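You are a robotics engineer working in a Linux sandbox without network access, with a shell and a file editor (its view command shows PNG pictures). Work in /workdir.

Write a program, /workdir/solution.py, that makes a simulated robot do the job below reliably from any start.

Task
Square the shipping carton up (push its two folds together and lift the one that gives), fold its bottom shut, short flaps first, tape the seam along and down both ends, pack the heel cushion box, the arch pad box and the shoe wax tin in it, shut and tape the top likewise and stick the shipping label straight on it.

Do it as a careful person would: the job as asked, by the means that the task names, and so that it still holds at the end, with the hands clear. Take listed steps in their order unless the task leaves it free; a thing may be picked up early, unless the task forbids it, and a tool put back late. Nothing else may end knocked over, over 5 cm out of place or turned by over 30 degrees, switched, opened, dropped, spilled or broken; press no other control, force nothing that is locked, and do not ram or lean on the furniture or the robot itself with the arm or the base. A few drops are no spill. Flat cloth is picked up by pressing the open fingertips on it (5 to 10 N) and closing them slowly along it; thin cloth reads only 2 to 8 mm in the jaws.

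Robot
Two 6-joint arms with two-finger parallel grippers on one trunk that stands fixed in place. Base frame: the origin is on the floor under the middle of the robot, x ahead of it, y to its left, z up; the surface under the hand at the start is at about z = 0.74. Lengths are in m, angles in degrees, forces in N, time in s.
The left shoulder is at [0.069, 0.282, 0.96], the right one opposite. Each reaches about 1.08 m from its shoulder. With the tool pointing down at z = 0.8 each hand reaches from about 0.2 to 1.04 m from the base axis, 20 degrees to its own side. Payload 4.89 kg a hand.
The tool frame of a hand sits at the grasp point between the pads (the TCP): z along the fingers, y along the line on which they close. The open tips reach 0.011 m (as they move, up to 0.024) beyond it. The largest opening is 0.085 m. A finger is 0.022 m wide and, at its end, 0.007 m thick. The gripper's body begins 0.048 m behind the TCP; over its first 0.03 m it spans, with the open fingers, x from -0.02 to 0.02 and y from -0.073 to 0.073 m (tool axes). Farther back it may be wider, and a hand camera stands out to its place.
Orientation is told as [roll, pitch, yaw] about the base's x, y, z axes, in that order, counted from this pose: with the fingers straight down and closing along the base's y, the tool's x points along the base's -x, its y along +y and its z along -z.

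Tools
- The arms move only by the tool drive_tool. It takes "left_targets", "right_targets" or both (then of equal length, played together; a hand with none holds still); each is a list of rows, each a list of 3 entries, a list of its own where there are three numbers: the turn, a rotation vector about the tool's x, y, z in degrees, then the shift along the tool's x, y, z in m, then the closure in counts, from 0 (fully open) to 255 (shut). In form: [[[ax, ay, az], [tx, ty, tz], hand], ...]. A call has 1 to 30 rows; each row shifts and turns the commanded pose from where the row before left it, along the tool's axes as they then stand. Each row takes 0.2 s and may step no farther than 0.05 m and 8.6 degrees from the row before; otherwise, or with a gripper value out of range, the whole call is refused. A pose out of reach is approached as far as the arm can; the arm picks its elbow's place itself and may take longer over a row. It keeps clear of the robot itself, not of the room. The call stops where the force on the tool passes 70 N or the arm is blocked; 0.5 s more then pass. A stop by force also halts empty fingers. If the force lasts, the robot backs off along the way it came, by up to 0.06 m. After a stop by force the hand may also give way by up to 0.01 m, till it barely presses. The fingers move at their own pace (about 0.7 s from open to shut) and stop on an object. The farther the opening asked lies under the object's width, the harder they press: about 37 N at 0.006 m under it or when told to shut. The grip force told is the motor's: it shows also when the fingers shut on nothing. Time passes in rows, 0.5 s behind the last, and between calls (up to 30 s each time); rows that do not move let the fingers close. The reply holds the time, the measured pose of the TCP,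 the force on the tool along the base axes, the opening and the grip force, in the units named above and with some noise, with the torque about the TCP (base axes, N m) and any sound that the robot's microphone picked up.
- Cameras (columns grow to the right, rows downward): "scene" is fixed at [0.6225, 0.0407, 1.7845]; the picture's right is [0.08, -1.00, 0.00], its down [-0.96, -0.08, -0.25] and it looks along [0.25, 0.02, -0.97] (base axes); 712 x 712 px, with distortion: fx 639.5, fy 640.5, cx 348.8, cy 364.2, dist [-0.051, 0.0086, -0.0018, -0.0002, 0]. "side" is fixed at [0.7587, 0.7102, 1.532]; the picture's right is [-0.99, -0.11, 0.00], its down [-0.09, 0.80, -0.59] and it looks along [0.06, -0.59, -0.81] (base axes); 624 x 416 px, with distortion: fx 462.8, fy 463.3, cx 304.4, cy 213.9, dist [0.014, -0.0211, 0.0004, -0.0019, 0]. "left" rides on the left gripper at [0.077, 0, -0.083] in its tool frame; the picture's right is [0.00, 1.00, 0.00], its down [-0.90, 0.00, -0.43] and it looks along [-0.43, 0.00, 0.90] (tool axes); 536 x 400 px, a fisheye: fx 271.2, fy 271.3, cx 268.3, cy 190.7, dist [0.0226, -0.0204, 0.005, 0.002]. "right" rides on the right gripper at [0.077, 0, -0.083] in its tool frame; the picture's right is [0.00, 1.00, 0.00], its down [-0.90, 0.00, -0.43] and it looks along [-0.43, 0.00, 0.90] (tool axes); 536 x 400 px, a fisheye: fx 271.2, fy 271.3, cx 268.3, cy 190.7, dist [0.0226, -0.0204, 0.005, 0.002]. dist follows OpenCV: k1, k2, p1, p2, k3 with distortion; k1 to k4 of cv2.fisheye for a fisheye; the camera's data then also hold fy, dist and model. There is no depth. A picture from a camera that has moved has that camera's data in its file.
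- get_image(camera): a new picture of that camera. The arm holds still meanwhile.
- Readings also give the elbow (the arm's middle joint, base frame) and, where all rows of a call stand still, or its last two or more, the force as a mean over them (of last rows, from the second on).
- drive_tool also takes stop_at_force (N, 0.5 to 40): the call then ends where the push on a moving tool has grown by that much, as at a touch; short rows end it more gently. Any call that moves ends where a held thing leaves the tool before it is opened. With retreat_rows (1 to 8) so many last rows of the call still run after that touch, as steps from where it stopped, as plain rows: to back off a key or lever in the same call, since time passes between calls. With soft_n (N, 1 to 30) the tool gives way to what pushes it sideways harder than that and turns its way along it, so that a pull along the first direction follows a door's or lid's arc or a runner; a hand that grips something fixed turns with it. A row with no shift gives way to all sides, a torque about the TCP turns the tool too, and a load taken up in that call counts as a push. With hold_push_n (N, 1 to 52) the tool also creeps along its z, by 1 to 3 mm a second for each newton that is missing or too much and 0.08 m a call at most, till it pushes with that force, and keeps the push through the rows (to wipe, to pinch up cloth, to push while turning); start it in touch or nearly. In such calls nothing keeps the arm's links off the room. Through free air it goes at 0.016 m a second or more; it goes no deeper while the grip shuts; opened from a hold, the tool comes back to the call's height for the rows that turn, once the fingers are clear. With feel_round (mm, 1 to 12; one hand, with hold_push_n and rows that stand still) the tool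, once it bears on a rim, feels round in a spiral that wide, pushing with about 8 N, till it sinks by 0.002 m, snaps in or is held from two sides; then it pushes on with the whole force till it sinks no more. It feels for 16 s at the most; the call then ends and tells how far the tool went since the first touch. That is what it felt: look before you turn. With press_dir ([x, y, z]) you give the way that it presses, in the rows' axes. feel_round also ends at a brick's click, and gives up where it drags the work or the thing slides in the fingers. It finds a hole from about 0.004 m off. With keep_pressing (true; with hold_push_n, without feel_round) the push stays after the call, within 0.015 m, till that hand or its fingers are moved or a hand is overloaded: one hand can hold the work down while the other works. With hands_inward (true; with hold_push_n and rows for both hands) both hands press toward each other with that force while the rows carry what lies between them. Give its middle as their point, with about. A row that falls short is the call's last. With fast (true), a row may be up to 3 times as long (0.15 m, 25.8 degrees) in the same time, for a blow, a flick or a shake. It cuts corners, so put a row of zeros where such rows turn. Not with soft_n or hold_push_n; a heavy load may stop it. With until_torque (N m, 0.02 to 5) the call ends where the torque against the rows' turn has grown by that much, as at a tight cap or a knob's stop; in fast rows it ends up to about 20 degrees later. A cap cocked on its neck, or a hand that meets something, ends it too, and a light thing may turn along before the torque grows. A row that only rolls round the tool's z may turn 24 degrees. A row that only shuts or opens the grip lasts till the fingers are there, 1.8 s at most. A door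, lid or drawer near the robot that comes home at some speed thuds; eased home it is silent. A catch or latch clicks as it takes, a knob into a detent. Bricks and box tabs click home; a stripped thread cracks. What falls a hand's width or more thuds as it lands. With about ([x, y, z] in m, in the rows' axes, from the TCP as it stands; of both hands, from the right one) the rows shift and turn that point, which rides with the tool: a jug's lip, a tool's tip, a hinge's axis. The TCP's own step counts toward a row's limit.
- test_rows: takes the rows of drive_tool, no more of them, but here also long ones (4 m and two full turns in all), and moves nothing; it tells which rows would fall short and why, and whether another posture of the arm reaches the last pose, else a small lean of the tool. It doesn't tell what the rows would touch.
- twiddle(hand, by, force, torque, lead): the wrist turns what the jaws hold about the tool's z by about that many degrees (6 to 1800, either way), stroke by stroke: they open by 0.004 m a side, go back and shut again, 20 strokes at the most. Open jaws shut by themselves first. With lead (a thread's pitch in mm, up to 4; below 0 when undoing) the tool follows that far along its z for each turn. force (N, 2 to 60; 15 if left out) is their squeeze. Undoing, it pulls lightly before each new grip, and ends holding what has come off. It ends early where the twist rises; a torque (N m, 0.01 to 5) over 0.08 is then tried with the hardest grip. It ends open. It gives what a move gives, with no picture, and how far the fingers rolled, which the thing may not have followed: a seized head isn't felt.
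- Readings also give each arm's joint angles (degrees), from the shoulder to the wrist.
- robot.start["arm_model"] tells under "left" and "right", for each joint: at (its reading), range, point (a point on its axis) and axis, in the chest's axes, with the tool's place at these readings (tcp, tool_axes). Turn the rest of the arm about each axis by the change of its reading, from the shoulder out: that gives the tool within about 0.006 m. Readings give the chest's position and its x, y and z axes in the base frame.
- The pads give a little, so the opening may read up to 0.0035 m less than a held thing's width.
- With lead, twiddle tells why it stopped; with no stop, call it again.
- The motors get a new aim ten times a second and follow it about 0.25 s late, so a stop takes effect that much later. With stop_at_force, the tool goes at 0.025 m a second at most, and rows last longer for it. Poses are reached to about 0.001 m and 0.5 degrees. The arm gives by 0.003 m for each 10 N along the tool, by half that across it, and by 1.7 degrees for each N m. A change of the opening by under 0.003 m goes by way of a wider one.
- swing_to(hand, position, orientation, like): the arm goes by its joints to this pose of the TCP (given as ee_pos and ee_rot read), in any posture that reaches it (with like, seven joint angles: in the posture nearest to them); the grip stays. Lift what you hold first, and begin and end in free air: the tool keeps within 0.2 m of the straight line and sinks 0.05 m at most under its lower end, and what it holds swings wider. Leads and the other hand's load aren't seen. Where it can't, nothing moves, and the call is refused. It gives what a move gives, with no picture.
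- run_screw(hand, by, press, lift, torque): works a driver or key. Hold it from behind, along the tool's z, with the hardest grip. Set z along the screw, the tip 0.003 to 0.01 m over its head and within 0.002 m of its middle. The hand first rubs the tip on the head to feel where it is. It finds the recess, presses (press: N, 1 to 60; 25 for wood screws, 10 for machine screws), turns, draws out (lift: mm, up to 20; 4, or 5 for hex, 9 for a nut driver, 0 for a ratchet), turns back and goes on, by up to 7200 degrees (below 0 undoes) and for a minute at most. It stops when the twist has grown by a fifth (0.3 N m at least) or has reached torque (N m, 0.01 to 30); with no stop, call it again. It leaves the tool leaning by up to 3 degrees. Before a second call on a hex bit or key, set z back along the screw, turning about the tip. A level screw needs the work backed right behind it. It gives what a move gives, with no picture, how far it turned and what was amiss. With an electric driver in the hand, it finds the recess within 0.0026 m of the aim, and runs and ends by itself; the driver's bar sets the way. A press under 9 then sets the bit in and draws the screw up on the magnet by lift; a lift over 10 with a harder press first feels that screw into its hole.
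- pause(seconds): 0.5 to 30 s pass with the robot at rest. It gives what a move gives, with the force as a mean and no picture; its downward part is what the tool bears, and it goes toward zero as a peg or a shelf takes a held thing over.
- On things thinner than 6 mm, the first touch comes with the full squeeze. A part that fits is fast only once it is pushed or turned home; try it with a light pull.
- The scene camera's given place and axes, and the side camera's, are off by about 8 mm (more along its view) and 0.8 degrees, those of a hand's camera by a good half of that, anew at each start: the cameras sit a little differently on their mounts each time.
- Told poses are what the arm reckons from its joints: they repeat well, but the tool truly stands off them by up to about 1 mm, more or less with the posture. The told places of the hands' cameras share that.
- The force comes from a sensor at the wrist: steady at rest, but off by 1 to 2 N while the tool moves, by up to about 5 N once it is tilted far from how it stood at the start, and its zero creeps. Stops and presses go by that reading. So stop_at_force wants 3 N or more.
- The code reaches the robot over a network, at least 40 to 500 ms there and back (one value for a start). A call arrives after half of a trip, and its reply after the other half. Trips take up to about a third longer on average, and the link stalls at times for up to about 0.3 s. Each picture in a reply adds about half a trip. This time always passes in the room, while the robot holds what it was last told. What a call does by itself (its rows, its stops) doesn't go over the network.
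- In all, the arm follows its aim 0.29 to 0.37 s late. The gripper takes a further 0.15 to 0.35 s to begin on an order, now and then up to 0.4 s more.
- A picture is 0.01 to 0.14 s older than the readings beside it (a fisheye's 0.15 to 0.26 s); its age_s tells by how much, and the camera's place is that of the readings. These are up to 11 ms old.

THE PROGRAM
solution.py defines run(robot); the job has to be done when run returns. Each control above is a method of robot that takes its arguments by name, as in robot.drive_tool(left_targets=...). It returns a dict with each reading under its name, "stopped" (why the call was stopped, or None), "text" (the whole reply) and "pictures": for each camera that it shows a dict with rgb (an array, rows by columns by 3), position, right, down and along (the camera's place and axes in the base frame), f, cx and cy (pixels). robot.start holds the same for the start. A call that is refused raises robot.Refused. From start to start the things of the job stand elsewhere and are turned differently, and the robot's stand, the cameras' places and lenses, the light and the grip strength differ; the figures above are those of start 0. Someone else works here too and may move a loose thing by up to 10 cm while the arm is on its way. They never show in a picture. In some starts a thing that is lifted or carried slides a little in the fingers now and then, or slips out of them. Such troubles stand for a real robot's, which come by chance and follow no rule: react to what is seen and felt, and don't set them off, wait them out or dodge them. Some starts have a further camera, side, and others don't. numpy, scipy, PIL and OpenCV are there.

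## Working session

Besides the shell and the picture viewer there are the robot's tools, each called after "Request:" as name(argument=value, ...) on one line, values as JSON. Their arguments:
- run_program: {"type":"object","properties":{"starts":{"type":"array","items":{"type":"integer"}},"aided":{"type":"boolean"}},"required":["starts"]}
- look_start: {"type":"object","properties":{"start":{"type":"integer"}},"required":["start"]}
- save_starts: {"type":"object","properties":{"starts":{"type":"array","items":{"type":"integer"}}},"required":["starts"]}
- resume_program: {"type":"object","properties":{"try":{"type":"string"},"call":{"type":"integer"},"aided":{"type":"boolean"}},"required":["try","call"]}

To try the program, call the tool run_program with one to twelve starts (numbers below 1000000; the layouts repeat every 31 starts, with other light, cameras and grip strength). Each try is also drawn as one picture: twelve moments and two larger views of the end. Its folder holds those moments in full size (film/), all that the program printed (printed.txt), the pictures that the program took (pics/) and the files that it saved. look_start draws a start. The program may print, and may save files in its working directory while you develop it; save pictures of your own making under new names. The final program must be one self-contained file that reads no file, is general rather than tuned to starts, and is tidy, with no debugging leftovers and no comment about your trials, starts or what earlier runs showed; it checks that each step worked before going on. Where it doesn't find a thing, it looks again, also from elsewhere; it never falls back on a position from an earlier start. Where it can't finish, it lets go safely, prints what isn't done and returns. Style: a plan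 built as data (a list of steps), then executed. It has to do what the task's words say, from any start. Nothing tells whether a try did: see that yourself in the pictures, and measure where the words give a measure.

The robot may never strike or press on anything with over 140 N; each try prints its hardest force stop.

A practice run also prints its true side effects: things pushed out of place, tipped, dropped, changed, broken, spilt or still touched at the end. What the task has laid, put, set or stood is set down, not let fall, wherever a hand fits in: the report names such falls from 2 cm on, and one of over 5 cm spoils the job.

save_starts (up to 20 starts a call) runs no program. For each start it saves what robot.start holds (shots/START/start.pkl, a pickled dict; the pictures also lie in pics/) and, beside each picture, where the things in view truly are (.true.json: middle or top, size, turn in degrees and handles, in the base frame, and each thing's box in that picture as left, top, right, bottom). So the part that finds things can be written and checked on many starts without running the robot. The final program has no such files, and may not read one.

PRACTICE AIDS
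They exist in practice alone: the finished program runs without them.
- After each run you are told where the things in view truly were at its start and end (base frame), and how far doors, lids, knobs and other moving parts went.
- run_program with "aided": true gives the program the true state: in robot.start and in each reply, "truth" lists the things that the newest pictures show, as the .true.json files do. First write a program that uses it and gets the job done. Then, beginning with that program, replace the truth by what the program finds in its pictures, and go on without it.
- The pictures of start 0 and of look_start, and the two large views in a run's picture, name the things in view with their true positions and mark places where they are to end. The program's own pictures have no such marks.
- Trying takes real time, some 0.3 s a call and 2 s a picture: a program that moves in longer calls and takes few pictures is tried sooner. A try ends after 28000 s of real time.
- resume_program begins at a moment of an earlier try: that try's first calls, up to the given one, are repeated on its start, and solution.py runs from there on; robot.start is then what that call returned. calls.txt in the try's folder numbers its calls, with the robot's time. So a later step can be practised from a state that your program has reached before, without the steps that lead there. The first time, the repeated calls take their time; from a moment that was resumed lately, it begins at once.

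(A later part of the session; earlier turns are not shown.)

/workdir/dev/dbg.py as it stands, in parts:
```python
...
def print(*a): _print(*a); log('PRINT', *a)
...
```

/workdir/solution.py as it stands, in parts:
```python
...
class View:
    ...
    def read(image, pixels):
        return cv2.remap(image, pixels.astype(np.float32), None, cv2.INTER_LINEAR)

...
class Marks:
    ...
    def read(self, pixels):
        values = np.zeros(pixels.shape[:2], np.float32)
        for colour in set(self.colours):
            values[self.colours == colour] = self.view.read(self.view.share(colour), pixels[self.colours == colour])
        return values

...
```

View /workdir/v/a.png

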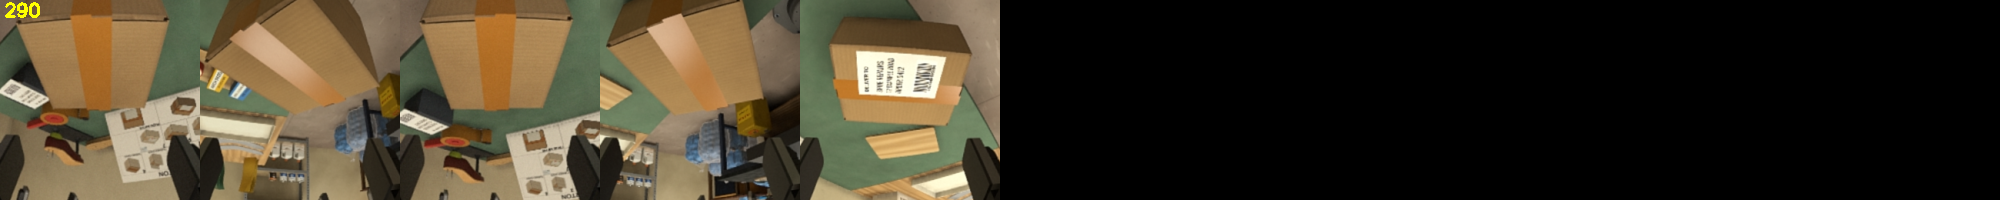

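```bash
cd /workdir; cmp solution.py bak/solution_065.py && echo same; wc -l solution.py; grep -nE "open\(|pickle|truth|log\(|development" solution.py | head; python3 -c "import ast;ast.parse(open('solution.py').read());print('parses')"
```

```text
same
2095 solution.py
772:        logs = np.log(cv2.GaussianBlur(np.asarray(picture['rgb'], np.float32), (0, 0), 0.8) + 4)
parses
```

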